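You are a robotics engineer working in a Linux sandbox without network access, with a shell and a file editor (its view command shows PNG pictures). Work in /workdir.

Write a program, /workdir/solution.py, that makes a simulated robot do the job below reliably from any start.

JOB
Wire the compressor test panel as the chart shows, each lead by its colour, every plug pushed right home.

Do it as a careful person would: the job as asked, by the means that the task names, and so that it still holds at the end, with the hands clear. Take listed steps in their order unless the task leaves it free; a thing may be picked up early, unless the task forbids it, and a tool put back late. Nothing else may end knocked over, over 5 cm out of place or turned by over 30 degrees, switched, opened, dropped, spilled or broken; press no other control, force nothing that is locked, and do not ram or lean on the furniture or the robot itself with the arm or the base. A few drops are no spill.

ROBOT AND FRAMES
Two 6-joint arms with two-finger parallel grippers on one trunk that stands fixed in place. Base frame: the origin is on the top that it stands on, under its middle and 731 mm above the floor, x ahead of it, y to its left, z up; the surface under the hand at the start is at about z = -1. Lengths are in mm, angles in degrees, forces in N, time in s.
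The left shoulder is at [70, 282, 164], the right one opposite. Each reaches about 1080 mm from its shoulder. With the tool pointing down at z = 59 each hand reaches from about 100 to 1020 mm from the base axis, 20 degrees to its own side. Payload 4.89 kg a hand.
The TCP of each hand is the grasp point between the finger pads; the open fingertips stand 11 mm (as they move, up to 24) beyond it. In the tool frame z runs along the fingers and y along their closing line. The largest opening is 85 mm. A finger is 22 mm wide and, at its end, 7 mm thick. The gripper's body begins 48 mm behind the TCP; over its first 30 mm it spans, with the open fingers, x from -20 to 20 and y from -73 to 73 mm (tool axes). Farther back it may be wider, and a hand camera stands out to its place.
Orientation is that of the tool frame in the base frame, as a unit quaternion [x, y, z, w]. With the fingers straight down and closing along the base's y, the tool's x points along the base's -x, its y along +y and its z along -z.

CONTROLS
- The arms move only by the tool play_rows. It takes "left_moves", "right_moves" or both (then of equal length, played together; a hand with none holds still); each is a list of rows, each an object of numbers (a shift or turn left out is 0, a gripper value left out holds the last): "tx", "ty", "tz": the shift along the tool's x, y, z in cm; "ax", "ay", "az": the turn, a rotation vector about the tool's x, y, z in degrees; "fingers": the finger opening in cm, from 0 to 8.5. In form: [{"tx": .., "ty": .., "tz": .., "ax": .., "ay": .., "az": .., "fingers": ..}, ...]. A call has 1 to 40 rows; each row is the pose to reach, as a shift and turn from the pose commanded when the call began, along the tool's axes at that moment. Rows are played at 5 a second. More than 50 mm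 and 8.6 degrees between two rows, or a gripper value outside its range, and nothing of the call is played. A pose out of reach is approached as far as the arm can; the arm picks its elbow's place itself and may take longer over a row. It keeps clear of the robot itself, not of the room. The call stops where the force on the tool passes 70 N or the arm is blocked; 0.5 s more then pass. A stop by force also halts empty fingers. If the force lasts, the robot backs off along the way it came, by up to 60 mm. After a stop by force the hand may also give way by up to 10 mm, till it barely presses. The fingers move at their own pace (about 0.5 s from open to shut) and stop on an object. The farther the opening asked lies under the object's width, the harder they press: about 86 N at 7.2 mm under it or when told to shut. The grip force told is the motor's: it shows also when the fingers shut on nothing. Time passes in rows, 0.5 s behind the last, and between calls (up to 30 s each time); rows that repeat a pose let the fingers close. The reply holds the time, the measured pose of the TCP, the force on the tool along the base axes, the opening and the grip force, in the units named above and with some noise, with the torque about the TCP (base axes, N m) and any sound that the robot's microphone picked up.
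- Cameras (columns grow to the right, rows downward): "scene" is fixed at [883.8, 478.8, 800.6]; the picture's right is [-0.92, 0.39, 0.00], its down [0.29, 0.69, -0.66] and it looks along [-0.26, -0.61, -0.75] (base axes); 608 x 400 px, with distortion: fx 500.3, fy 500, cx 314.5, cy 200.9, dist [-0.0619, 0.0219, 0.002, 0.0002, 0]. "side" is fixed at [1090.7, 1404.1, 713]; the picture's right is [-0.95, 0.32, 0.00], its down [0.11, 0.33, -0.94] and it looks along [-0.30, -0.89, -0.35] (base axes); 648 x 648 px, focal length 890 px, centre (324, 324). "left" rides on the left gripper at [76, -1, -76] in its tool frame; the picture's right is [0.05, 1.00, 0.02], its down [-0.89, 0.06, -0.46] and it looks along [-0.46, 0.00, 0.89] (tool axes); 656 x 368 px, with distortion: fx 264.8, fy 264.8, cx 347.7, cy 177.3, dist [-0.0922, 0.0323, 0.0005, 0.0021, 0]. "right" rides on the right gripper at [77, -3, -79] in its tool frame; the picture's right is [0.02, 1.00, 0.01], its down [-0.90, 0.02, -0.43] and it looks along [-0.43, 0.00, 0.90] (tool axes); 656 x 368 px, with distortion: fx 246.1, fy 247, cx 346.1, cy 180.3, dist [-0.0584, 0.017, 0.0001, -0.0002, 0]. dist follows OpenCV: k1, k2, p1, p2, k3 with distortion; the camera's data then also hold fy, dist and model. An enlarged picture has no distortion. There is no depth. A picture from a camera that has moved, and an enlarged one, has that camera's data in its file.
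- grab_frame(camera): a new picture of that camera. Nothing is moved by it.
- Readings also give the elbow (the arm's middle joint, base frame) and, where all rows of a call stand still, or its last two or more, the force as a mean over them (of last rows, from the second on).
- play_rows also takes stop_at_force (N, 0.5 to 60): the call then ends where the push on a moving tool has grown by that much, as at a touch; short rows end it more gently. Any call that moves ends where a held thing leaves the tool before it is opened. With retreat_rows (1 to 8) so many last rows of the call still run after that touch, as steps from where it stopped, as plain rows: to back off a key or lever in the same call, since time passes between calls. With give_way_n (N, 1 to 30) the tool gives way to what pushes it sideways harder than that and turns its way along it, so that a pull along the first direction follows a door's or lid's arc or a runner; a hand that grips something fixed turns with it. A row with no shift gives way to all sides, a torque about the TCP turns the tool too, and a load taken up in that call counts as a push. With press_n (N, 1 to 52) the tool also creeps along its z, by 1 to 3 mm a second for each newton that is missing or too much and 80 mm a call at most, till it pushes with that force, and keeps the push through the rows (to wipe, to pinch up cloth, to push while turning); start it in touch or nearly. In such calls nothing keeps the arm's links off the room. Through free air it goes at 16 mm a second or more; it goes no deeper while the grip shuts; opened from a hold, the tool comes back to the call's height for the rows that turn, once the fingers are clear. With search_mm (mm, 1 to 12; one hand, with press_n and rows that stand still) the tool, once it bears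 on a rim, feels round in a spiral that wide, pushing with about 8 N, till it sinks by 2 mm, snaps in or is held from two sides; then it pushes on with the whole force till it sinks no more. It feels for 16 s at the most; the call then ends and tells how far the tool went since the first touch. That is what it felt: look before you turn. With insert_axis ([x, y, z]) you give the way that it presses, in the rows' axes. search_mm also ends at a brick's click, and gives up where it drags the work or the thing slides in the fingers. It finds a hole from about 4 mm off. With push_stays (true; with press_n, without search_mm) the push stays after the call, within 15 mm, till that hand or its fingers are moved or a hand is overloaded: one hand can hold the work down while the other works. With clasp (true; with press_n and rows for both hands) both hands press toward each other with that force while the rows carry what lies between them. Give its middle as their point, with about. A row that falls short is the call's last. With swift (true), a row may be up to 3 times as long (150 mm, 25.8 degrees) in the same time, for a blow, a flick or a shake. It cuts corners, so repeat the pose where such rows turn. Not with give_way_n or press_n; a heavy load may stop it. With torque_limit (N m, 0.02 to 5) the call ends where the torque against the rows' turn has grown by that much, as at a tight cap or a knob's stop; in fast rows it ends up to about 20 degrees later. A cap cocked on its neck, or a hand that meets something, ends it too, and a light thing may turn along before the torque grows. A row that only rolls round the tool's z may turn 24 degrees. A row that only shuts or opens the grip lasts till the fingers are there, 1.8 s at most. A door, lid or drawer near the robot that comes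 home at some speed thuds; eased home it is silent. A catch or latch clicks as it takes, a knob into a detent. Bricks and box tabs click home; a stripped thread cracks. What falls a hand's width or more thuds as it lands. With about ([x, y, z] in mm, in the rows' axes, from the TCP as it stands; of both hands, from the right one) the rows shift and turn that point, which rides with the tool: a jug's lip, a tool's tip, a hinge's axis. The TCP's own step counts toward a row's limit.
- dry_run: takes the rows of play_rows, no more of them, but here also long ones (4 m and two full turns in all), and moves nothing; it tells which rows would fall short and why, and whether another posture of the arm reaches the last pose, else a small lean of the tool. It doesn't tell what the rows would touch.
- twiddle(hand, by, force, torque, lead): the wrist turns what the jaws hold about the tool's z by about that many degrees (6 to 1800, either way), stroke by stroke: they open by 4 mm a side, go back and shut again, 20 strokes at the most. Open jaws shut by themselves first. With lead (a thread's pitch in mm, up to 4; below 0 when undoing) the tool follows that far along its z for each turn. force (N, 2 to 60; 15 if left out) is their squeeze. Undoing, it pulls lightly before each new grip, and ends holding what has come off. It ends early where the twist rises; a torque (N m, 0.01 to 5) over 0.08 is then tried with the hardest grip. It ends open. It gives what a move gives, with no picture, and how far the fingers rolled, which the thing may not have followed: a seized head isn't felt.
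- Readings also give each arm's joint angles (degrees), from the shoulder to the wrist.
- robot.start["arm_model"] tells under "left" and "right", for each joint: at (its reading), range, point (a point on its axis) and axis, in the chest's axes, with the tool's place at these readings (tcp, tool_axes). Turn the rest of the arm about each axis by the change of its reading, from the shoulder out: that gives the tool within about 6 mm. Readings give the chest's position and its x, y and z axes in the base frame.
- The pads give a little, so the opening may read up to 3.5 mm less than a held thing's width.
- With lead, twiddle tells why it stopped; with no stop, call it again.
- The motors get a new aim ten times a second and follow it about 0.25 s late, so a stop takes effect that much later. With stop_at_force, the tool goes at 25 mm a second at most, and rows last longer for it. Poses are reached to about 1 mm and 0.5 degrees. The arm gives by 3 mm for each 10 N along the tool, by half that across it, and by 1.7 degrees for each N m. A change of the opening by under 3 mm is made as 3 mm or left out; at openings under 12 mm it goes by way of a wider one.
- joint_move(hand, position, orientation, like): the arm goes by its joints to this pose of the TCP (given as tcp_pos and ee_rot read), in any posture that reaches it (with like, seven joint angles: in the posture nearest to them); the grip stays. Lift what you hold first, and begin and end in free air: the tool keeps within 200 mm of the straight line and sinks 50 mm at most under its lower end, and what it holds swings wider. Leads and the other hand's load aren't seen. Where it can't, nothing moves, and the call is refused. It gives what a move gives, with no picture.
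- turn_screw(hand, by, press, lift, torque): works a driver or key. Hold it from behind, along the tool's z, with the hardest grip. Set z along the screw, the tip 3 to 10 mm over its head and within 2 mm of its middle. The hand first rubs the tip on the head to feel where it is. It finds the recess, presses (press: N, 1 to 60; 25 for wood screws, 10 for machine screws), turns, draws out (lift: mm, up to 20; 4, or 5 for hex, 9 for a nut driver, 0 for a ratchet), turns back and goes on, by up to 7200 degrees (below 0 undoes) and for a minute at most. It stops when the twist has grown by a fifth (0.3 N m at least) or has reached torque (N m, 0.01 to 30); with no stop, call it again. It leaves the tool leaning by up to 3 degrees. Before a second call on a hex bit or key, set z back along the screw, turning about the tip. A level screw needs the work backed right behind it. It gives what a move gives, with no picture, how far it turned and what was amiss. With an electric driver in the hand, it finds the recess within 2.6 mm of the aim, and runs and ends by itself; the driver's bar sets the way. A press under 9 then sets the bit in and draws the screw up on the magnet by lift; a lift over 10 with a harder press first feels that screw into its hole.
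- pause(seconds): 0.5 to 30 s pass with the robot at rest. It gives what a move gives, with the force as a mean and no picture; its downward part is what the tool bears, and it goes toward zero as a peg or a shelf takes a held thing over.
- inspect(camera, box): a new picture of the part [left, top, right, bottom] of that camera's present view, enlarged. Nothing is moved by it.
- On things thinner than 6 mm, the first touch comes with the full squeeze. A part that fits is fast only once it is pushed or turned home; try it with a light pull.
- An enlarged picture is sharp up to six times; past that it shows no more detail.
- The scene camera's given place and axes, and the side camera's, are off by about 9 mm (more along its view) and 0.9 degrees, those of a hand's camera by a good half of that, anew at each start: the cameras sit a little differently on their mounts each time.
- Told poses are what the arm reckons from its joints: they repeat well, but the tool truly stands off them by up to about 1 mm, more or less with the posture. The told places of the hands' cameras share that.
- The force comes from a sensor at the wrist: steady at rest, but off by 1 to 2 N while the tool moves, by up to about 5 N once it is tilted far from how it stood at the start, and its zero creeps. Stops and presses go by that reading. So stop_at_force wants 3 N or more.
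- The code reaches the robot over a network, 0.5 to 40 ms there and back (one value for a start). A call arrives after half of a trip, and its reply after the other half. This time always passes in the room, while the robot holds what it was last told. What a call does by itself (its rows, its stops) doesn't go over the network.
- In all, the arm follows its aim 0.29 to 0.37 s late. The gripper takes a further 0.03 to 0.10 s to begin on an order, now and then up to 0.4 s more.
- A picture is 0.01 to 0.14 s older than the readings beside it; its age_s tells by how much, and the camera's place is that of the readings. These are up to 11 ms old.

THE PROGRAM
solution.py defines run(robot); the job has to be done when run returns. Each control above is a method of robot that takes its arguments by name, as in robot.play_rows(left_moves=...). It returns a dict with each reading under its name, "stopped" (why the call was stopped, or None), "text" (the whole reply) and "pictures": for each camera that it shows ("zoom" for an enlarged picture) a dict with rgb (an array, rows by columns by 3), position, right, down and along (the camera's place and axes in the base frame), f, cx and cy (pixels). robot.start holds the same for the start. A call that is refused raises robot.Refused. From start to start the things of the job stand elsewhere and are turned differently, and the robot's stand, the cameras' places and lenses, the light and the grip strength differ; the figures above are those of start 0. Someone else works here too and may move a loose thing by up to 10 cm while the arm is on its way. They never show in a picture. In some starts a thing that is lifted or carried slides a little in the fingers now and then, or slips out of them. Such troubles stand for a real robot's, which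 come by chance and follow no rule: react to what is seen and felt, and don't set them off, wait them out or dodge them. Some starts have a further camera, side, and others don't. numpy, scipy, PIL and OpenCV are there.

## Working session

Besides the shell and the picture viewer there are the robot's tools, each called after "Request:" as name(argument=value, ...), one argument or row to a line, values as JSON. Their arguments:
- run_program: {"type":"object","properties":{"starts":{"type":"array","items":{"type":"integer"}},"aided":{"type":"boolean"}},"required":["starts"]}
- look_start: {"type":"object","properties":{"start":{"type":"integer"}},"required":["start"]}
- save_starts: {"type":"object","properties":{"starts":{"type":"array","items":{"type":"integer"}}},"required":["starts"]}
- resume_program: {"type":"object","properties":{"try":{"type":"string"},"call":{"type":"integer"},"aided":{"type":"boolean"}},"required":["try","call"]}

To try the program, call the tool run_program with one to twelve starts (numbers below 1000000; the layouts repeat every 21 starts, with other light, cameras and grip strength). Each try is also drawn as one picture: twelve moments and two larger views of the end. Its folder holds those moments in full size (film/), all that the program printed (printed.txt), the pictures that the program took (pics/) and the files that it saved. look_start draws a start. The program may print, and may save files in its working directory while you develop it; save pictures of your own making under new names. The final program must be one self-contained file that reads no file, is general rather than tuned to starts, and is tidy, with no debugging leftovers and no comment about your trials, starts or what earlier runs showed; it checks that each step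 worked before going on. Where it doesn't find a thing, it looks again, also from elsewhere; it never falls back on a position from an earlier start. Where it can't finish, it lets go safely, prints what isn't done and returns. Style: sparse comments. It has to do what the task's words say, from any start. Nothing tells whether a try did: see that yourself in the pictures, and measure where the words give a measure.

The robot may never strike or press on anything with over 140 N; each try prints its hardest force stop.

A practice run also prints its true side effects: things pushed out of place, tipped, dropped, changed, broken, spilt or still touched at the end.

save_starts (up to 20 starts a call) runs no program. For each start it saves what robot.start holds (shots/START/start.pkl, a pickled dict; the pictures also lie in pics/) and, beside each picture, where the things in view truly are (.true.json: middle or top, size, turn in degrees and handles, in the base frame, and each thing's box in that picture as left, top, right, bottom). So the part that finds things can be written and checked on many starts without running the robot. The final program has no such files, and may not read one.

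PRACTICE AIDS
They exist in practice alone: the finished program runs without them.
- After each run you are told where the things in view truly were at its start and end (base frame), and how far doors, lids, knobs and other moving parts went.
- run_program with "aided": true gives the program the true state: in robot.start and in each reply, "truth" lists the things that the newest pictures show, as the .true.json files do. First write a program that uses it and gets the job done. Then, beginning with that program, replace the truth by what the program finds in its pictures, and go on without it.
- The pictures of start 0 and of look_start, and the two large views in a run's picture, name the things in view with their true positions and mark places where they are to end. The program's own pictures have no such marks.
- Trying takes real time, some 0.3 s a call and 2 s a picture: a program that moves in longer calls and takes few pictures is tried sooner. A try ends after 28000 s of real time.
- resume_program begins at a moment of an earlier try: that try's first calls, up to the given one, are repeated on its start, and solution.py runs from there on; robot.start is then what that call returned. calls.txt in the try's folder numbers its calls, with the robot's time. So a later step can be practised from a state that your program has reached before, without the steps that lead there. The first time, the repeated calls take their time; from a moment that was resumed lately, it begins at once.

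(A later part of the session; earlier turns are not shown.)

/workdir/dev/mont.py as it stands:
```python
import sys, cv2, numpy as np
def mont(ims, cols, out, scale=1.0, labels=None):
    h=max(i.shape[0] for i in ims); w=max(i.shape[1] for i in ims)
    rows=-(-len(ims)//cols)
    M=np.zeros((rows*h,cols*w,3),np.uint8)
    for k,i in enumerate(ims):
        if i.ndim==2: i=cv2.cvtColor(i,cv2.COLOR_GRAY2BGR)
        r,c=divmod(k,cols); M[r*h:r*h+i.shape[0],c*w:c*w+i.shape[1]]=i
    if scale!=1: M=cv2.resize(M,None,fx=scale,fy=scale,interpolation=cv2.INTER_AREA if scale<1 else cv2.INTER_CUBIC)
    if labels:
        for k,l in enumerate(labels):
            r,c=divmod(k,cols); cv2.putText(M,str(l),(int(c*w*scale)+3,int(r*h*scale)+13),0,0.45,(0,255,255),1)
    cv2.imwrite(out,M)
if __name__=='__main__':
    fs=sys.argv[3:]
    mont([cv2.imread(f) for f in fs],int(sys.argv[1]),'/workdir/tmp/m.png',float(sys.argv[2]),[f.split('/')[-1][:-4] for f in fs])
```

```bash
cd /workdir && cat src/40_rig.py src/50_plugs.py
```

```text
# ----------------------------------------------------------------- motion

def stepped(start, waypoints, stride=45.0, spin=7.5):
    """Poses, or pairs of them, from start through the waypoints, no more than a row apart."""
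    poses = []
    for a, b in zip([start, *waypoints], waypoints):
        size = max(norm((b - a)[..., :3]).max() / stride, norm((b - a)[..., 3:]).max() / spin)
        for count in itertools.count(max(1, int(np.ceil(size)))):
            leg = np.linspace(a, b, count + 1)
            axes = tool_axes(leg)
            if np.sum(axes[1:] * axes[:-1], (-1, -2)).min() > 1 + 2 * np.cos(np.radians(8.3)):
                break
        poses.append(leg[1:])
    return np.concatenate(poses)


def padded(poses, total):
    return np.asarray(poses)[np.minimum(np.arange(total), len(poses) - 1)]


def crowding(gap, least):
    return np.where(gap > least, np.maximum(40 - gap, 0) ** 2 / 10, np.inf)


class Rig:
    """The robot, its cameras and the things that its arms must keep off."""

    def __init__(self, robot):
        self.robot, self.state = robot, robot.start
        self.arms = {hand: Arm(hand, robot.start) for hand in HANDS}
        self.fix = {camera: np.zeros(6) for camera in robot.start["pictures"]}
        self.first = {camera: Picture(data, camera, self.fix[camera])
                      for camera, data in robot.start["pictures"].items()}
        self.fixed_cameras = [camera for camera in self.first if camera not in HANDS]
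        self.aim = {hand: self.measured(hand) for hand in HANDS}
        self.mount = {}
        for hand in HANDS:
            axes, picture = tool_axes(self.aim[hand]), self.first[hand]
            self.mount[hand] = ((picture.told_eye - self.aim[hand][:3]) @ axes, axes.T @ picture.told_axes)
        self.panel = self.chart = None
        self.sounds = []
        _RIG[0] = self  #D

    def unwound(self, hand, poses):
        """The poses with their yaw counted the way the wrist can turn."""
        result = np.array(poses, float).reshape(-1, 6)
        roll = self.arms[hand].posture(result)[3]
        result[:, 3] = roll + wrap(result[:, 3] - roll)
        return result.reshape(np.shape(poses))

    def measured(self, hand):
        axes = Rotation.from_quat(self.state[hand + "_ee_rot"]).as_matrix()
        return self.unwound(hand, pose_of(self.state[hand + "_tcp_pos"], axes))

    def force(self, hand):
        return np.array(self.state[hand + "_ft_force"], float)

    def opening(self, hand):
        return self.state[hand + "_gripper_width"]

    def room(self, hand, poses):
        """Clearance of the arm from chart, panel and table; below 0 out of reach."""
        balls, radii, reachable, roll = self.arms[hand].posture(np.atleast_2d(poses))
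        gap = chart_distance(balls, self.chart) - radii
        height = balls[..., 2] - self.panel.drawn(UP * PANEL_FOOT)[2]
        near = 4 * (np.minimum(panel_distance(balls, self.panel), height) - radii)
        near[:, -len(FINGER_BALLS):] = np.inf
        return np.where(reachable & (np.abs(roll) < 170), np.minimum(gap, near).min(1), -500.0)

    def apart(self, hand, poses, other_poses):
        """Clearance between the arms, pose by pose."""
        a, ra = self.arms[hand].posture(np.atleast_2d(poses))[:2]
        b, rb = self.arms[OTHER[hand]].posture(np.atleast_2d(other_poses))[:2]
        squared = (np.sum(a * a, 2)[:, :, None] + np.sum(b * b, 2)[:, None]
                   - 2 * a @ b.transpose(0, 2, 1))
        return (np.sqrt(np.maximum(squared, 0)) - ra[:, None] - rb).min((1, 2))

    def choose(self, hand, poses, costs, others=(), least=6.0, least_apart=12.0):
        """Index and cost of the cheapest pose that leaves room, or (None, inf)."""
        poses = np.array(poses)
        costs = costs + crowding(self.room(hand, poses), least)
        best = (None, np.inf)
        for batch in np.array_split(np.argsort(costs), len(poses) // 80 + 1):
            if costs[batch[0]] >= best[1]:
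                break
            total = costs[batch] + sum(crowding(self.apart(hand, poses[batch], other), least_apart)
                                       for other in others)
            if total.min() < best[1]:
                best = (batch[total.argmin()], total.min())
        return best

    def play(self, rows, fingers=None, **options):
        """Play one pose a row for each hand; returns why it stopped, or None."""
        count = max(len(poses) for poses in rows.values())
        rows = {hand: padded(poses, count) for hand, poses in rows.items()}
        swing = max(norm(poses[:, 3:] - self.aim[hand][3:]).max() for hand, poses in rows.items())
        chunk = 40 if swing < 150 else 20
        for first in range(0, count, chunk):
            moves = {}
            for hand, poses in rows.items():
                part, axes = poses[first:first + chunk], tool_axes(self.aim[hand])
                values = np.c_[(part[:, :3] - self.aim[hand][:3]) @ axes / 10,
                               rotvec(axes.T @ tool_axes(part))]
                if hand in (fingers or {}):
                    values = np.c_[values, np.broadcast_to(fingers[hand], count)[first:first + chunk] / 10]
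                moves[hand + "_moves"] = [dict(zip(("tx", "ty", "tz", "ax", "ay", "az", "fingers"), row))
                                          for row in values.round(4).tolist()]
            self.state = self.robot.play_rows(**moves, **options)
            self.sounds += [line for line in self.state["text"].splitlines() if line.startswith("heard")]
            stopped = self.state["stopped"]
            odd = [l for l in self.state["text"].splitlines() if not l.startswith(('time', 'left_', 'right_', 'chest', 'left joints', 'right joints', 'truth'))]  #D
            if odd: log('  ::', *[l[:260] for l in odd])  #D
            for hand, poses in rows.items():
                self.track(hand, poses[first:first + chunk][-1], stopped or "press_n" in options)
            if stopped:
                return stopped
        return None

    def track(self, hand, asked, cut_short):
        measured = self.measured(hand)
        off = measured - asked
        strayed = norm(self.force(hand)) < 3.5 and (norm(off[:3]) > 1.5 or norm(off[3:]) > 0.9)
        self.aim[hand] = measured if cut_short or strayed else asked

    def move(self, hand, *waypoints, fingers=None, stride=45.0, rest=0, **options):
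        """Move one hand straight through the waypoints."""
        poses = stepped(self.aim[hand], self.unwound(hand, waypoints), stride)
        return self.play({hand: padded(poses, len(poses) + rest)},
                         None if fingers is None else {hand: fingers}, **options)

    def clearances(self, pairs):
        left, right = pairs[:, 0], pairs[:, 1]
        return np.min([self.room("left", left), self.room("right", right), self.apart("left", left, right)], 1)

    def find_way(self, start, goal, freedom):
        """Pairs of poses that lead both arms from start to goal, searched from both ends."""
        needed = np.minimum([15, 15, 20], self.clearances(np.array([start, goal])) - 3)

        def free(a, b):
            return np.all(self.clearances(stepped(a, [b], 30)) >= needed)

        if free(start, goal):
            return [goal]
        trees, random = ([[start]], [[goal]]), np.random.default_rng(0)
        for attempt in range(900):
            own, others = trees[attempt % 2], trees[1 - attempt % 2]
            path = own[int(len(own) * random.random() ** 3)]
            step = random.normal(size=(2, 6)) * [60, 60, 50, 25, 12, 12] * freedom * min(0.5 + attempt / 100, 1.3)
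            via = path[-1] + step + (others[0][0] - path[-1]) * random.random((2, 6)) ** 2
            via[:, 2] = np.maximum(via[:, 2], np.minimum(start[:, 2], goal[:, 2]) + 20 * freedom[:, 0])
            via = np.where(random.random((2, 1)) < 0.25, path[-1], via)
            if free(path[-1], via):
                own.append(path + [via])
                nearest = min(others, key=lambda other: norm(other[-1] - via).sum())
                for other in (others[0], nearest):
                    if free(via, other[-1]):
                        return (own[-1] + other[::-1])[::-1 if attempt % 2 else 1][1:]
        raise Failed("no free way for the arms")

    def travel(self, ways, fingers=None, rest=1, carrying=None):
        """Move the hands through free air, from waypoint to waypoint together."""
        count = max(len(way) for way in ways.values())
        goals = np.stack([padded(self.unwound(hand, ways.get(hand, [self.aim[hand]])), count)
                          for hand in HANDS], 1)
        freedom = np.array([[0.3 if hand == carrying else 1.0] for hand in HANDS])
        way = [np.array([self.aim[hand] for hand in HANDS])]
        for goal in goals:
            way += self.find_way(way[-1], goal, freedom)
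        rows = stepped(way[0], way[1:])
        if len(way) > count + 1 or self.clearances(rows).min() < 3: log('  way', len(way) - 1 - count, len(rows), self.clearances(rows))  #D
        return self.play(dict(zip(HANDS, padded(rows, len(rows) + rest).swapaxes(0, 1))), fingers)

    def camera_poses(self, hand, eyes, targets, yaws):
        """Tool poses that put the hand's camera at eyes, with targets seen above the fingers."""
        offset, mount = self.mount[hand]
        level = turn(np.outer(yaws, UP)) @ DOWN
        sight, wanted = level @ mount @ unit(np.array([0, -0.15, 1.0])), unit(targets - eyes)
        angles = np.degrees(np.arccos(np.clip(np.sum(sight * wanted, 1), -1, 1)))
        axes = turn(unit(np.cross(sight, wanted)) * angles[:, None]) @ level
        return pose_of(eyes - axes @ offset, axes)

    def shoot(self, camera, points=None):
        """A new picture, enlarged to the points if they are given and in view."""
        box = None if points is None else self.box_round(camera, np.array(points))
        reply = self.robot.inspect(camera=camera, box=box) if box else self.robot.grab_frame(camera=camera)
        picture = Picture(reply["pictures"]["zoom" if box else camera], camera, self.fix[camera])
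        picture.truth = reply.get('truth')  #D
        if camera in HANDS:
            self.mask_fingers(picture)
        return picture

    def box_round(self, camera, points):
        lens = self.first[camera]
        eye, axes = lens.told_eye, lens.told_axes
        if camera in HANDS:
            pose = self.measured(camera)
            offset, mount = self.mount[camera]
            axes = tool_axes(pose) @ mount
            eye = pose[:3] + tool_axes(pose) @ offset + axes @ self.fix[camera][:3]
        pixels = np.clip(lens.lens((points - eye) @ axes), 0, lens.size)
        low, high = pixels.min(0), pixels.max(0)
        if np.any(high - low < 4):
            return None
        half = lens.size * np.clip(np.max((high - low) / lens.size), 1 / 6, 1) / 2
        middle = np.clip((low + high) / 2, half, lens.size - half)
        return [int(v) for v in (*(middle - half), *(middle + half))]

    def mask_fingers(self, picture):
        pose, inner = self.measured(picture.camera), self.opening(picture.camera) / 2 - 4
        tip = FINGERTIP + 4 - 13 * (self.opening(picture.camera) / 85) ** 3
        for side in (-1, 1):
            for outline in ([(inner, tip), (inner + 24, tip), (inner + 24, -20), (inner, -20)],
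                            [(inner - 5, -8), (inner + 30, -8), (85, -50), (0, -50)]):
                corners = np.array([(x, side * y, z) for x in (-17, 17) for y, z in outline])
                pixels = picture.project(pose[:3] + corners @ tool_axes(pose).T)
                cv2.fillConvexPoly(picture.usable, cv2.convexHull(pixels.astype(np.int32)), 0)


# ---------------------------------------------------------------- the plugs

BODY, PIN, GIRTH = 22.0, 8.5, 10.0


class Plug:
    """Middle of the plug's body and the way its pin points."""

    def __init__(self, colour, centre, way):
        self.colour, self.centre, self.way = colour, centre, way
```

```bash
cd /workdir && cat src/60_setup.py src/70_work.py
```

```text
# ------------------------------------------------------- getting bearings

PANEL_DOUBT = np.array([30, 30, 15, 10, 0.1])
CHART_DOUBT = np.array([40, 40, 15, 10, 0.008])
MOUNT_DOUBT = np.array([4, 4, 4, 0.5, 0.5, 0.5])
OVERHEAD = ((70, 110, 290), (75, 60, -35), 0)
ASIDE = ((70, 260, 190), (-10, 90, 20), -65)
FACING = ((170, 170, 170), (-20, 80, 20), -155)
READING = ((110, 150, 250), (-240, 40, 130), -160)
INKS = np.array([(0.35, 0.35, 0.37), (1.07, 0.44, 0.49), (1.15, 1.14, 0.56),
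                 (0.39, 0.68, 1.2), (1.22, 1.3, 1.42)])


def chart_corners(chart):
    return chart.drawn([ACROSS * y + CHART_DOWN * v for y in (-220, 220) for v in (-5, 150)])


def panel_corners(panel, low, high):
    return panel.drawn([(x, y, z) for x, z in ((-40, PANEL_TOP), (5, -12)) for y in (low, high)])


def locate_chart(pictures, panel):
    guesses = [Frame(panel.at([x, 0, 215]), panel.yaw + yaw)
               for x in range(-420, -140, 25) for yaw in range(-24, 25, 6)]
    _, chart = max((sweep(p, CHART_LABELS, guesses, 2.5, (220, 35)) for p in pictures),
                   key=lambda match: match[0])
    fits = [fit_frame([p], CHART_LABELS, chart, CHART_DOUBT, (22, 8)) for p in pictures]
    chart, agreeing = max(fits, key=lambda fit: fit[1])
    return chart if agreeing >= 6 else None


def locate_panel(pictures, guess, scales):
    guesses = [Frame(guess.origin, guess.yaw + yaw, scale)
               for yaw in np.arange(-15, 15.1, 1.5) for scale in scales]
    score, panel = max((sweep(p, PANEL_LABELS, guesses, 1.3, (110, 100)) for p in pictures),
                       key=lambda match: match[0])
    return panel if score > 0.25 else None


def wire_ink(picture, frame, terminal):
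    """Colour of the wire under a terminal's dot against the paper; None if it is hidden."""
    middle = frame.drawn(ACROSS * SOCKET_Y[terminal] * CHART_PITCH + CHART_DOWN * 127)
    patch, seen = picture.sample(grid(middle, frame.axes @ ACROSS, frame.axes @ CHART_DOWN, 25, 45))
    profile = np.median(patch[-18:-4], 0)
    paper = np.linspace(profile[:4].mean(0), profile[-4:].mean(0), 25) + 1
    inks = profile / paper
    column = 8 + int(np.argmax(np.convolve(norm(inks - 1), np.ones(5), "same")[8:17]))
    dot = patch[3:11, column - 2:column + 3].mean((1, 2)).min() / paper.mean()
    even = norm(inks[np.abs(np.arange(25) - column) > 5] - 1).max() < 0.25
    return inks[column - 1:column + 2].mean(0) if seen.all() and even and dot < 0.8 else None


def read_chart(pictures, chart):
    """The colour of the wire that leaves each terminal, or None if unsure."""
    fits = [fit_frame([picture], CHART_LABELS, chart, CHART_DOUBT, (22, 6)) for picture in pictures]
    wiring = []
    for terminal in range(len(TERMINALS)):
        inks = [wire_ink(picture, frame, terminal)
                for picture, (frame, agreeing) in zip(pictures, fits) if agreeing >= 6]
        votes = sum(np.exp(-(norm(ink - INKS) / 0.3) ** 2) for ink in inks if ink is not None)
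        if np.max(votes) < 0.1:
            return None
        wiring.append(COLOURS[np.argmax(votes)])
    return wiring if all(wiring.count(colour) in (0, 2) for colour in COLOURS) else None


def calibrate(rig, panel_views, chart_views):
    """Fit the panel, the chart and the cameras' mounts to pictures from several sides."""
    cameras = list(rig.fix)
    prior = np.r_[rig.panel.vector(), rig.chart.vector(), np.zeros(6 * len(cameras))]
    doubt = np.concatenate([PANEL_DOUBT, CHART_DOUBT]
                           + [MOUNT_DOUBT * (1 if camera in HANDS else 2) for camera in cameras])
    for marks, reach in ((PANEL_LABELS, 14), (PANEL_LABELS + SOCKETS, 5)):
        seen = [(0, sightings(p, marks, rig.panel, reach * (1 if p.camera in HANDS else 2)))
                for p in panel_views]
        seen += [(1, sightings(p, CHART_LABELS, rig.chart, 2.5 * reach)) for p in chart_views]

        def residuals(v):
            frames, fix = (Frame.of(v[:5]), Frame.of(v[5:10])), dict(zip(cameras, v[10:].reshape(-1, 6)))
            return np.concatenate([misses(s, frames[k], fix[s[0].camera]) / (0.4, 1.2)[k] for k, s in seen]
                                  + [(v - prior) / doubt])

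        start = np.concatenate([rig.panel.vector(), rig.chart.vector(), *rig.fix.values()])
        fit = least_squares(residuals, start, loss="soft_l1", x_scale=doubt, max_nfev=40)
        rig.panel, rig.chart = Frame.of(fit.x[:5]), Frame.of(fit.x[5:10])
        for camera, fix in zip(cameras, fit.x[10:].reshape(-1, 6)):
            rig.fix[camera][:] = fix
    errors = {hand: np.concatenate([misses(s, rig.panel) for k, s in seen if not k and s[0].camera == hand])
              for hand in HANDS}
    return all(np.sum(norm(e.reshape(-1, 2)) < 1.5) >= max(12, 0.35 * len(e)) for e in errors.values())


def take_posts(rig, post, fingers=None):
    """Bring both cameras near (eye, target, yaw), given in the panel's frame for the left one."""
    chosen = {}
    eye, target, yaw = post
    shifts = np.array(list(itertools.product((0, -40, -80, -130, -180, 50), (0, -40, 40, 90, -90),
                                             (0, 50, 100), (0, 25, -25))))
    for hand in ("right", "left"):
        mirror = np.array([1, SIDE[hand], 1])
        poses = rig.camera_poses(hand, rig.panel.at((eye + shifts[:, :3]) * mirror),
                                 rig.panel.at((target + shifts[:, :3] * ACROSS / 2) * mirror),
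                                 rig.panel.yaw + SIDE[hand] * (yaw + shifts[:, 3]))
        best, _ = rig.choose(hand, poses, norm(shifts * [0.2, 0.2, 0.2, 1.5]), chosen.values(), -10, 30)
        if best is None:
            raise Failed(f"no place to look from for the {hand} hand")
        chosen[hand] = poses[best]
    rig.travel({hand: [pose] for hand, pose in chosen.items()}, fingers, rest=2)


def draw_back(rig):
    """Lift both hands toward their shoulders, which tips the arms away from the work."""
    rows = {}
    for hand in HANDS:
        pose = rig.aim[hand]
        out = pose[:2] - rig.arms[hand].base[:2]
        rise = max(380 - pose[2], 50)
        back = unit(out) * np.clip(norm(out) - 420, 0, 150)
        rows[hand] = stepped(pose, [pose + np.r_[-back * 0.4, rise * 0.8, 0, 0, 0],
                                    pose + np.r_[-back, rise, 0, 0, 0]])
    rig.play(rows)


def first_bearings(rig):
    """Rough places of the panel and the chart, from the fixed cameras; returns the chart's pictures."""
    pictures = [rig.first["scene"]]
    for last_try in (False, True):
        rig.panel = find_board(pictures)
        if rig.panel:
            guess = Frame(rig.panel.at([-270, 0, 215]), rig.panel.yaw, 1.5)
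            views = [rig.shoot(camera, chart_corners(guess)) for camera in rig.fixed_cameras]
            rig.chart = locate_chart(views, rig.panel)
            if rig.chart:
                return views
        if last_try:
            raise Failed("the panel and its chart were not found")
        draw_back(rig)
        pictures = [rig.shoot(camera) for camera in rig.first]


def get_bearings(rig):
    """Find the panel and the chart exactly, calibrate the cameras and read the chart."""
    chart_views = first_bearings(rig)
    log('rough', rig.panel.vector(), rig.chart.vector())  #D
    for _ in range(2):
        panel_views = []
        for post in (OVERHEAD, ASIDE, FACING):
            take_posts(rig, post, dict.fromkeys(HANDS, 0))
            if post is OVERHEAD:
                rig.panel = locate_panel([rig.shoot(hand) for hand in HANDS], rig.panel,
                                         np.arange(1.0, 1.36, 0.025)) or rig.panel
            panel_views += [rig.shoot(hand, panel_corners(rig.panel, *SIDE[hand] * np.array(span)))
                            for hand in HANDS for span in ((15, 175), (-100, 40))]
        take_posts(rig, READING)
        panel_views.append(rig.shoot("scene", panel_corners(rig.panel, -200, 200)))
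        fresh = [rig.shoot(camera, chart_corners(rig.chart)) for camera in ("scene", *HANDS)]
        rig.chart = locate_chart(fresh, rig.panel) or rig.chart
        dump('setup', cal=panel_views, cp=chart_views + fresh, panel=rig.panel.vector(), chart=rig.chart.vector())  #D
        calibrated = calibrate(rig, panel_views, fresh)
        wiring = read_chart(chart_views + fresh, rig.chart)
        log('cal', calibrated, rig.panel.vector(), rig.chart.vector(), wiring)  #D
        if calibrated and wiring:
            return wiring
    raise Failed("the chart could not be read" if calibrated else "the panel could not be measured")


# ------------------------------------------------------ poses for the work

SPOTS = (-150, -122, -94, -50, -22, 6, 50, 78, 106, 150)
PITCHES = (0, 8, -6, 16, -12, 24, 32)
DEPTH = 5.0


def in_hand(scale, pitch):
    """Where a plug sits in the tool's frame when the hand is pitched toward its cable."""
    sin, cos = np.sin(np.radians(pitch)), np.cos(np.radians(pitch))
    way = np.array([cos, 0, sin])
    tip = (DEPTH - 11 * abs(sin)) / cos
    nose = 11 * cos + tip * sin + 4.5 if pitch >= 0 else (11 - PANEL_TOP * scale * sin) / cos + 3.5
    return Plug(None, UP * (FINGERTIP - tip) + way * (nose - BODY * scale / 2), way)


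def raised(pose, height):
    return pose + [0, 0, height, 0, 0, 0]


def shifted(pose, along_tool):
    return pose + np.r_[tool_axes(pose) @ along_tool, 0, 0, 0]


def slope(way):
    return np.degrees(np.arcsin(way[2]))


def grasp_pose(plug, held, twist=0.0, aside=0.0):
    """Tool pose that has the plug where held says, but for a twist and a shift aside."""
    heading = np.degrees(np.arctan2(-plug.way[1], -plug.way[0]))
    axes = rot("z", heading + twist) @ DOWN @ rot("y", slope(plug.way) + slope(held.way))
    return pose_of(plug.centre - axes @ (held.centre - ACROSS * aside), axes)


def socket_pose(panel, socket, held, gap, roll):
    """Tool pose with the held plug in line with the socket, its body gap short of the face."""
    axes = panel.axes @ rot("x", roll) @ DOWN @ rot("y", slope(held.way))
    centre = panel.at([gap + BODY * panel.scale / 2, SOCKET_Y[socket] * panel.scale, 0])
    return pose_of(centre - axes @ held.centre, axes)


def holding_poses(panel, holds):
    """Shut fingers on top of the panel; a hold is (y, roll, pitch, yaw)."""
    y, roll, pitch, yaw = np.array(holds, float).T
    axes = panel.axes @ turn(np.c_[roll, pitch, 0 * y]) @ turn(np.outer(yaw, UP)) @ DOWN
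    corner = np.abs(axes[:, 2]) @ [11, 7, 0]
    spots = panel.drawn(np.outer(y, ACROSS) + [-20, 0, PANEL_TOP])
    return pose_of(spots + np.outer(corner, UP) - FINGERTIP * axes[:, :, 2], axes)


def plan_push(rig, hand, socket, pitch):
    """Cost, the pushing hand's roll and the other hand's hold for a socket."""
    holds = np.array([hold for hold in itertools.product(SPOTS, range(-30, 31, 10), range(-40, 21, 10),
                                                         range(-120, 121, 30))
                      if abs(hold[0] - SOCKET_Y[socket]) < 180 and np.hypot(*hold[1:3]) < 43])
    poses = holding_poses(rig.panel, holds)
    costs = (0.8 * np.abs(holds[:, 0] - SOCKET_Y[socket]) + 0.04 * norm(holds[:, 1:3]) ** 2
             + np.abs(holds[:, 3]) / 9)
    held, best = in_hand(rig.panel.scale, pitch), (np.inf, None, None)
    for roll in -SIDE[hand] * np.array([0, 10, 20, 30, 40, 5, -10]):
        push = [socket_pose(rig.panel, socket, held, gap, roll) for gap in (-2, 32)]
        own = 0.06 * roll ** 2 + crowding(rig.room(hand, push).min(), 4)
        if own < best[0]:
            index, cost = rig.choose(OTHER[hand], poses, costs, push, 4, 4)
            if own + cost < best[0]:
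                best = (own + cost, roll, holds[index])
    return best


def plan_grasp(panel, plug, pitch, clutter):
    """Cost, pose on the way down and opening of the freest grasp with this pitch."""
    held, best = in_hand(panel.scale, pitch), (np.inf, None, None)
    girth = GIRTH * panel.scale
    for twist in (0, -10, 10, -20, 20):
        sweep = 22 * np.tan(np.radians(abs(twist)))
        for gaps in itertools.product((4.5, 2.8, 1.6), repeat=2):
            cost = 0.06 * pitch ** 2 - 3 * min(pitch, 0) + 1.5 * abs(twist) + sum(50 / gap ** 2 for gap in gaps)
            if cost < best[0]:
                opening = girth + sweep + sum(gaps)
                pose = grasp_pose(plug, held, twist, (gaps[1] - gaps[0]) / 2)
                outline = pose[:3] + finger_outline(opening) @ tool_axes(pose).T
                cost += 2 * crowding(8 * panel_distance(outline, panel).min(), 8) + clutter(pose, opening)
                best = min(best, (cost, pose, opening), key=lambda option: option[0])
    return best


def hover_pose(rig, hand, plug, grasp):
    """A pose with the camera nearly straight above the plug."""
    back = -unit(plug.way * [1, 1, 0])
    options = np.array(list(itertools.product((50, 25, 0), (75, 100, 130), (0.0, 0.5, 1.0))))
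    poses = [np.r_[grasp[:3] + back * a + UP * b, grasp[3], grasp[4:] * c] for a, b, c in options]
    index, _ = rig.choose(hand, poses, options @ [-1, 1, 30], least=2)
    return raised(grasp, 75) if index is None else poses[index]


def waiting_pose(rig, hand, goal, others):
    """A pose on the way to goal that is clear of all the other hand's poses."""
    side = SIDE[hand]
    poses = np.array([(x, side * y, goal[2] + z, *goal[3:] * [1, share, share]) for x, y, z, share in
                      itertools.product(range(200, 561, 60), range(-120, 421, 45), (90, 170, 270), (0, 1))])
    poses = poses[np.abs(rig.panel.local(poses[:, :3])[:, 1]) < 400]
    index, _ = rig.choose(hand, poses, 0.3 * norm(poses - goal), others, 4, 15)
    if index is None:
        raise Failed(f"no place to wait for the {hand} hand")
    return poses[index]
```

```bash
cd /workdir && cat src/80_job.py dev/main_aided.py dev/lib.py
```

```text
# ------------------------------------------------------------------ the job

class Job:
    def __init__(self, rig, wiring):
        self.rig, self.wiring = rig, wiring
        self.pushes = {}
        self.home = set()

    def push_plan(self, hand, socket, pitch):
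        key = (hand, socket, pitch)
        if key not in self.pushes:
            self.pushes[key] = plan_push(self.rig, *key)
        return self.pushes[key]

    def plan(self, plug, socket, clutter, hands=HANDS):
        rig, best = self.rig, (np.inf, None)
        for pitch in PITCHES:
            cost, pose, opening = plan_grasp(rig.panel, plug, pitch, clutter)
            for hand in hands:
                total = cost + (crowding(rig.room(hand, pose)[0], 3) if cost < np.inf else 0)
                if total + 88 < best[0]:
                    total += self.push_plan(hand, socket, pitch)[0]
                    best = min(best, (total, (hand, pitch, pose, opening)), key=lambda option: option[0])
        return best

    def grip(self, hand, plug, pitch, pose, opening):
        rig = self.rig
        rig.move(hand, raised(pose, 55), raised(pose, 17), fingers=opening)
        rig.move(hand, raised(pose, -2.0), stride=4, stop_at_force=6)
        landed = rig.measured(hand)
        log('landed', landed - rig.unwound(hand, pose), rig.force(hand), rig.opening(hand))  #D
        if landed[2] - pose[2] > 3.5:
            return None
        rig.move(hand, raised(pose, max(landed[2] - pose[2] + 0.6, 0)), fingers=0, rest=2)
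        log('shut', rig.opening(hand), GIRTH * rig.panel.scale, rig.force(hand))  #D
        if abs(rig.opening(hand) - GIRTH * rig.panel.scale) > 1.3:
            return None
        held = in_hand(rig.panel.scale, pitch)
        pose = rig.measured(hand)
        return Plug(plug.colour, (plug.centre - pose[:3]) @ tool_axes(pose) * [1, 0, 1], held.way)

    def wire(self, plug, socket):
        rig = self.rig
        cost, choice = self.plan(plug, socket, lambda *a: 0)
        log('wire', plug.colour, TERMINALS[socket], rig.panel.local(plug.centre), cost, choice)  #D
        hand, pitch, pose, opening = choice
        other = OTHER[hand]
        _, roll, hold = self.push_plan(hand, socket, pitch)
        held = in_hand(rig.panel.scale, pitch)
        hover = hover_pose(rig, hand, plug, pose)
        before = socket_pose(rig.panel, socket, held, 32, roll)
        wait = waiting_pose(rig, other, holding_poses(rig.panel, [hold])[0], [hover, pose, raised(pose, 85)])
        rig.travel({hand: [hover], other: [wait]}, {hand: opening}, rest=2)
        plug = self.look_closer(hand, plug)
        _, pose, opening = plan_grasp(rig.panel, plug, pitch, lambda *a: 0)
        held = self.grip(hand, plug, pitch, pose, opening)
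        if held is None:
            dump('missed', views=[rig.shoot(c, plug.centre + 45 * np.r_[np.eye(3), -np.eye(3)]) for c in (hand, other, 'scene')])  #D
            rig.move(hand, rig.aim[hand], rig.aim[hand], raised(rig.aim[hand], 90), fingers=opening)
            return
        dump('gripped', views=[rig.shoot(hand, plug.centre + 25 * np.r_[np.eye(3), -np.eye(3)])], held=held, hand=hand)  #D
        before = socket_pose(rig.panel, socket, held, 32, roll)
        down = holding_poses(rig.panel, [hold])[0]
        lifted = raised(rig.aim[hand], 85)
        lifted[:3] += rig.panel.axes @ OUT * max(60 - rig.panel.local(lifted[:3])[0], 0)
        rig.travel({hand: [raised(rig.aim[hand], 20), lifted, raised(before, 45), before],
                    other: [wait, wait, raised(down, 50), raised(down, 5)]}, rest=2, carrying=hand)
        centre = rig.aim[hand][:3] + tool_axes(rig.aim[hand]) @ held.centre
        log('carried', rig.opening(hand), rig.force(hand), roll, hold)  #D
        dump('held', views=[rig.shoot(c, centre + 30 * np.r_[np.eye(3), -np.eye(3)]) for c in (hand, other, 'scene')], held=held, hand=hand)  #D
        if rig.opening(hand) > 6:
            rig.play({other: [rig.aim[other]] * 5}, press_n=50, push_stays=True,
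                     insert_axis=(-tool_axes(rig.aim[other])[2]).tolist())
            log('pressed', rig.force(other), rig.measured(other) - rig.unwound(other, down))  #D
            self.push(hand, socket, held, roll)
        here = rig.measured(hand)
        rig.play({hand: [here] * 5}, {hand: np.array([0, 0, 1, 1, 1]) * (GIRTH * rig.panel.scale + 7)})
        rig.travel({hand: [shifted(here, [-3, 0, -35]), shifted(here, [-8, 0, -90])],
                    other: [raised(rig.aim[other], 35), raised(rig.aim[other], 90)]}, rest=0)

    def push(self, hand, socket, held, roll):
        rig = self.rig
        view = rig.shoot(hand, panel_corners(rig.panel, SOCKET_Y[socket] - 50, SOCKET_Y[socket] + 50))
        panel, agreeing = fit_frame([view], PANEL_LABELS, rig.panel, [8, 8, 0.2, 2, 0.001], (9,))
        log('local', agreeing, panel.vector() - rig.panel.vector())  #D
        dump('pre', views=[view], socket=socket)  #D
        ahead = socket_pose(panel, socket, held, 0, roll)
        rig.move(hand, socket_pose(panel, socket, held, PIN * panel.scale + 4, roll), stride=10)
        heard = len(rig.sounds)
        for gap, limit in ((-6, 22), (-9, 12), (-12, 12), (-15, 12)):
            rig.move(hand, socket_pose(panel, socket, held, gap, roll), stride=2.5, stop_at_force=limit)
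            log('push', gap, (rig.measured(hand) - ahead)[:3] @ panel.axes, rig.force(hand) @ panel.axes, rig.force(OTHER[hand]) @ panel.axes)  #D
            if any("snap" in sound for sound in rig.sounds[heard:]):
                self.home.add(socket)
                break
        view = rig.shoot(hand, panel_corners(rig.panel, SOCKET_Y[socket] - 50, SOCKET_Y[socket] + 50))  #D
        after, agreeing = fit_frame([view], PANEL_LABELS, panel, [8, 8, 0.2, 2, 0.001], (9,))  #D
        log('moved', agreeing, (after.drawn([0, SOCKET_Y[socket], 0]) - panel.drawn([0, SOCKET_Y[socket], 0])) @ panel.axes, after.yaw - panel.yaw)  #D
def true_plugs(views):
    out = []
    for v in views:
        for t in (v.truth['things'] if isinstance(v.truth, dict) else v.truth):
            if 'plug' in t['name']:
                a = np.radians(t.get('yaw', 0) + 90); w = np.array([np.cos(a), np.sin(a), 0])
                if not any(norm(p.centre - t['centre']) < 4 for p in out): out.append(Plug(t['name'].split()[0], np.array(t['centre']) - 0.9 * w, w))
    return out
def look_closer(self, hand, plug):
    v = self.rig.shoot(hand, plug.centre + 45 * np.r_[np.eye(3), -np.eye(3)] * [1, 1, 0])
    dump('hover', views=[v], plug=plug)
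    return min([p for p in true_plugs([v]) if p.colour == plug.colour and norm(p.centre - plug.centre) < 12] + [plug], key=lambda p: norm(p.centre - plug.centre) + 20 * (p is plug))
Job.look_closer = look_closer
def run(robot):
    rig = Rig(robot)
    job = Job(rig, get_bearings(rig))
    tries = {}
    for n in range(15):
        take_posts(rig, OVERHEAD, dict.fromkeys(HANDS, 0))
        sur = [rig.shoot(h, rig.panel.at([(x, SIDE[h] * y, -35) for x in (-45, 190) for y in ys])) for h in HANDS for ys in ((-60, 310), (-280, 80))]
        rig.panel, agreeing = fit_frame(sur, PANEL_LABELS, rig.panel, [15, 15, 0.2, 4, 0.001], (14, 4))
        plugs = true_plugs(sur)
        log('survey', agreeing, rig.panel.vector(), len(plugs))
        dump('survey', views=sur, home=set(job.home))
        loose = [p for p in plugs if not (rig.panel.local(p.centre)[0] < 25 and abs(rig.panel.local(p.centre)[2]) < 5)]
        options = []
        for c in COLOURS:
            ps = sorted([p for p in loose if p.colour == c], key=lambda p: rig.panel.local(p.centre)[1])
            ks = [k for k in range(10) if job.wiring[k] == c and k not in job.home]
            for p, k in zip(ps, ks):
                options.append((100 * tries.get(k, 0) + 10 * ('red', 'white', 'blue', 'yellow', 'black').index(c) + rig.panel.local(p.centre)[0] / 100, k, p))
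        if not options: break
        _, k, p = min(options, key=lambda o: o[0]); tries[k] = tries.get(k, 0) + 1
        job.wire(p, k)
    print(sorted(job.home))
import glob,pickle,json,sys,time,os
sys.path.insert(0,'/workdir/dev')
from mont import mont
for _f in sorted(glob.glob('/workdir/src/[1-9]*.py')): exec(compile(open(_f).read(),_f,'exec'))
np.set_printoptions(suppress=True,linewidth=200,precision=2)
_RIG=[None]; VERBOSE=[False]
def log(*a):
    if VERBOSE[0]: print(*a)
def dump(*a,**k): pass
def unpk(d):
    if isinstance(d,list): return [unpk(x) for x in d]
    if not (isinstance(d,dict) and 'PIC' in d): return d
    p=Picture.__new__(Picture); p.__dict__.update(d); p.rgb=cv2.imdecode(d['rgb'],1).astype(np.float32); p.usable=cv2.imdecode(d['usable'],0); return p
def load(f):
    return {k:unpk(v) for k,v in pickle.load(open(f,'rb')).items()}
def load_png(f,cam='side'):
    d=json.load(open(f[:-4]+'.json')); d['rgb']=cv2.imread(f)[...,::-1]; return Picture(d,cam,np.zeros(6))
def bgr(p): return np.clip(getattr(p,'rgb',p),0,255).astype(np.uint8)[...,::-1].copy()
```

```bash
cd /workdir && cat src/20_marks.py; cat dev/edit.py dev/mont.py
```

```text
# ------------------------------------------------- the panel and the chart
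# Panel frame: origin amid the sockets, x out of their face, y along the row.
# Chart frame: origin amid its top edge, x toward the reader.

TERMINALS = ("C", "R", "S", "T1", "T2A", "T2B", "HERM", "COM", "FAN", "M")
BLOCKS = ("COMPRESSOR", "CONTACTOR", "CAPACITOR", "FAN")
SOCKET_Y = np.array([-150, -122, -94, -50, -22, 6, 50, 78, 106, 150.0])
BLOCK_Y, BLOCK_HALF = np.array([-122, -22, 78, 150.0]), np.array([41, 41, 41, 13.0])
PANEL_TOP, PANEL_FOOT = 25.8, -34.0
CHART_DOWN = rot("y", -30) @ -UP
CHART_HALF, CHART_LENGTH, CHART_PITCH = 210.0, 306.0, 1.182
ACROSS, OUT = np.array([0.0, 1.0, 0.0]), np.array([1.0, 0.0, 0.0])
LETTER_WIDTHS = {"I": 28, "F": 61, "L": 61, "T": 61, "E": 67, "P": 67, "S": 67,
                 "G": 78, "O": 78, "M": 83, "W": 94, "1": 56, "2": 56}


def lettering(text):
    cells = []
    for letter in text:
        sheet = np.zeros((160, 160), np.uint8)
        cv2.putText(sheet, letter, (20, 120), cv2.FONT_HERSHEY_SIMPLEX, 2.7, 255, 12,
                    cv2.LINE_AA)
        x, y, w, h = cv2.boundingRect(sheet)
        gap = 1 if letter in "ATW" else 5
        size = (LETTER_WIDTHS.get(letter, 72) - 2 * gap, 70)
        glyph = cv2.resize(sheet[y:y + h, x:x + w], size, interpolation=cv2.INTER_AREA)
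        cells.append(np.pad(glyph, ((0, 0), (gap, gap))))
    return np.hstack(cells).astype(np.float32) / 255


def socket_ring():
    r = np.hypot(*np.mgrid[-45:46, -45:46]) / 10
    return np.exp(-((r - 3.1) / 0.3) ** 2).astype(np.float32)


def detail(image, sigma):
    """Fine structure of a grey image, with its contrast evened out."""
    image = blur(image, sigma)
    band = image - blur(image, 2.5 * sigma)
    return band / np.sqrt(blur(band * band, 5 * sigma) + 4.0)


class Mark:
    """Something printed on a flat face."""

    def __init__(self, ink, centre, down, width, height, step=None):
        self.ink, self.centre, self.down = ink, np.array(centre, float), down
        self.size = np.array([width, height])
        self.step = step or height / 24
        self.shape = np.ceil(self.size / self.step).astype(int) + 6
        self.template = detail(self.paint(self.centre, self.step, self.shape), 1.2)

    def paint(self, centre, step, shape):
        zoom = self.size / step / self.ink.shape[::-1]
        offset = np.array([ACROSS, self.down]) @ (self.centre - centre) / step
        shift = offset + (np.array(shape) - 1) / 2 - zoom * (np.array(self.ink.shape[::-1]) - 1) / 2
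        return 150 * cv2.warpAffine(blur(self.ink, 0.4 / zoom[1]),
                                    np.c_[np.diag(zoom), shift], tuple(shape))

    def find(self, picture, frame, reach):
        """Pixel of the mark within reach of where the frame puts it, or None."""
        centre, step = frame.drawn(self.centre), self.step * frame.scale
        across, down = frame.axes @ ACROSS, frame.axes @ self.down
        sight = picture.pose()[0] - centre
        facing = unit(sight) @ np.cross(down, across)
        pixel = picture.project(centre)
        if (facing < 0.35 or norm(sight) / picture.focal[0] > 3.5 * step
                or np.any(np.abs(pixel - picture.size / 2) > picture.size * 0.6)):
            return None
        slack = int(reach / step) + 2
        patch, seen = picture.sample(
            grid(centre, across * step, down * step, *(self.shape + 2 * slack)))
        match = cv2.matchTemplate(detail(patch.min(2), 1.2) * seen, self.template,
                                  cv2.TM_CCOEFF_NORMED)
        _, best, _, (u, v) = cv2.minMaxLoc(match)
        if (best < 0.55 or min(u, v) == 0 or max(u, v) == 2 * slack
                or not seen[v:v + self.shape[1], u:u + self.shape[0]].all()):
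            return None
        du, dv = ((a - c) / (2 * (a + c - 2 * b) - 1e-9)
                  for a, b, c in (match[v, u - 1:u + 2], match[v - 1:v + 2, u]))
        return picture.project(centre + step * (across * (u + du - slack) + down * (v + dv - slack)))


def panel_labels():
    names = zip(BLOCKS, BLOCK_Y - 0.2, itertools.repeat(-24.1),
                (69, 69, 69.3, 20.8), (7.8, 9.1, 9.7, 10.1))
    terminals = zip(TERMINALS, (-147.9, -121.9, -96.2, -48.5, -22.1, 3.8, 52, 77.8, 103.7, 149.8),
                    itertools.repeat(-11.1),
                    (10.4, 10.2, 9.3, 13.7, 21.7, 21.6, 20.7, 21.6, 21.4, 9.5),
                    (10.6, 10.8, 10.4, 10.8, 9.2, 9.1, 5.8, 7.6, 8.7, 10.9))
    return [Mark(lettering(text) * (1 if y < -80 else -1), (x, y, PANEL_TOP), OUT, w, h)
            for text, y, x, w, h in (*names, *terminals)]


def chart_labels():
    title = zip(("TEST", "PANEL", "WIRING"), (-150.6, -45.5, 80.1), itertools.repeat(21.1),
                (84.6, 108.4, 121.8), itertools.repeat(23.3))
    names = zip(BLOCKS, BLOCK_Y * CHART_PITCH, itertools.repeat(62.2),
                (93.5, 93, 92.5, 28.5), (9.5, 10.9, 11.8, 9.9))
    terminals = zip(TERMINALS, SOCKET_Y * CHART_PITCH, itertools.repeat(91.7),
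                    (19.9, 19.5, 17.4, 25.6, 30, 28.9, 29, 29.3, 28.7, 21.4),
                    (18.2, 18.5, 18, 18.3, 11.3, 11, 7.2, 9.3, 10.2, 18.4))
    return [Mark(-lettering(text), ACROSS * y + CHART_DOWN * v, CHART_DOWN, w, h, 0.8)
            for text, y, v, w, h in (*title, *names, *terminals)]


PANEL_LABELS, CHART_LABELS = panel_labels(), chart_labels()
SOCKETS = [Mark(socket_ring(), (0, y, 0), -UP, 9.1, 9.1, 0.16) for y in SOCKET_Y]


def find_board(pictures):
    """Rough frame of the panel, from the green board in front of it."""
    step, cells = 6.0, 200
    total, weight = np.zeros((2, cells, cells), np.float32)
    middle = np.array([500.0, 0.0, 8.0])
    for picture in pictures:
        rgb, seen = picture.sample(grid(middle, ACROSS * step, OUT * step, cells, cells))
        log = np.log(rgb + 12)
        green = log[..., 1] - 0.65 * log[..., 0] - 0.35 * log[..., 2]
        if seen.any():
            total += np.clip(green - np.median(green[seen]), 0, 0.2) * seen * 5
            weight += seen
    green = total / np.maximum(weight, 1)
    best = (0.0, None)
    for yaw in range(-60, 76, 3):
        spin = cv2.getRotationMatrix2D(((cells - 1) / 2,) * 2, -yaw, 1)
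        level = cv2.warpAffine(green, spin, (cells, cells))
        inner, outer = (cv2.boxFilter(level, -1, size, normalize=False) for size in ((77, 39), (93, 55)))
        _, score, _, (u, v) = cv2.minMaxLoc((2 * inner - outer) / (77 * 39))
        if score > best[0]:
            offset = (np.array([v, u]) - (cells - 1) / 2) * step
            best = (score, Frame(Frame(middle, yaw).at([offset[0] - 125, offset[1], 40]), yaw, 1.17))
    return best[1] if best[0] > 0.2 else None


def sweep(picture, marks, guesses, step, reach):
    """The guess under which the marks match best, shifted to that match."""
    down = marks[0].down
    flat = np.array([[ACROSS @ m.centre, down @ m.centre] for m in marks])
    half = np.array([m.size / 2 for m in marks])
    low, high = (flat - half).min(0), (flat + half).max(0)
    centre = marks[0].centre + ((low + high) / 2 - flat[0]) @ np.array([ACROSS, down])
    shape = ((high - low) / step).astype(int) + 4
    template = detail(sum(m.paint(centre, step, shape) for m in marks), 1.0)
    slack = (np.array(reach) / step).astype(int)
    grey = picture.rgb.mean(2)
    best = (-1.0, None)
    for frame in guesses:
        axes = np.array([ACROSS, down]) @ frame.axes.T * step * frame.scale
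        patch, seen = picture.sample(grid(frame.drawn(centre), *axes, *(shape + 2 * slack)), grey)
        match = cv2.matchTemplate(detail(patch, 1.0) * seen, template, cv2.TM_CCORR)
        _, score, _, where = cv2.minMaxLoc(match / np.sum(template ** 2))
        if score > best[0]:
            best = (score, Frame(frame.origin + (where - slack) @ axes, frame.yaw, frame.scale))
    return best


def sightings(picture, marks, frame, reach):
    found = [(m.centre, m.find(picture, frame, reach)) for m in marks]
    found = [pair for pair in found if pair[1] is not None]
    return (picture, np.reshape([p for p, _ in found], (-1, 3)),
            np.reshape([q for _, q in found], (-1, 2)))


def misses(sighting, frame, fix=None):
    """How far, in mm, the marks were seen from where the frame puts them."""
    picture, marks, pixels = sighting
    points = frame.drawn(marks)
    size = norm(points - picture.told_eye)[:, None] / picture.focal[0]
    return ((picture.project(points, fix) - pixels) * size).ravel()


def fit_frame(pictures, marks, frame, doubt, reaches):
    """Frame refined from the marks, and the number of them that agree with it."""
    prior, agreeing = frame.vector(), 0
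    for reach in reaches:
        seen = [sightings(picture, marks, frame, reach) for picture in pictures]

        def residuals(v):
            return np.concatenate([misses(s, Frame.of(v)) / 0.4 for s in seen] + [(v - prior) / doubt])

        fit = least_squares(residuals, frame.vector(), loss="soft_l1", x_scale=[1, 1, 1, 0.5, 0.01])
        frame = Frame.of(fit.x)
        agreeing = int(np.sum(norm(fit.fun[:-5].reshape(-1, 2)) < 4))
    return frame, agreeing
def sub(f,a,b):
    f='/workdir/src/'+f; s=open(f).read(); assert s.count(a)==1,(f,a,s.count(a)); open(f,'w').write(s.replace(a,b))
def between(f,a,b,new):
    f='/workdir/src/'+f; s=open(f).read(); i=s.index(a); j=s.index(b,i) if b else len(s); open(f,'w').write(s[:i]+new+s[j:])
import sys, cv2, numpy as np
def mont(ims, cols, out, scale=1.0, labels=None):
    h=max(i.shape[0] for i in ims); w=max(i.shape[1] for i in ims)
    rows=-(-len(ims)//cols)
    M=np.zeros((rows*h,cols*w,3),np.uint8)
    for k,i in enumerate(ims):
        if i.ndim==2: i=cv2.cvtColor(i,cv2.COLOR_GRAY2BGR)
        r,c=divmod(k,cols); M[r*h:r*h+i.shape[0],c*w:c*w+i.shape[1]]=i
    if scale!=1: M=cv2.resize(M,None,fx=scale,fy=scale,interpolation=cv2.INTER_AREA if scale<1 else cv2.INTER_CUBIC)
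    if labels:
        for k,l in enumerate(labels):
            r,c=divmod(k,cols); cv2.putText(M,str(l),(int(c*w*scale)+3,int(r*h*scale)+13),0,0.45,(0,255,255),1)
    cv2.imwrite(out,M)
if __name__=='__main__':
    fs=sys.argv[3:]
    mont([cv2.imread(f) for f in fs],int(sys.argv[1]),'/workdir/tmp/m.png',float(sys.argv[2]),[f.split('/')[-1][:-4] for f in fs])
```

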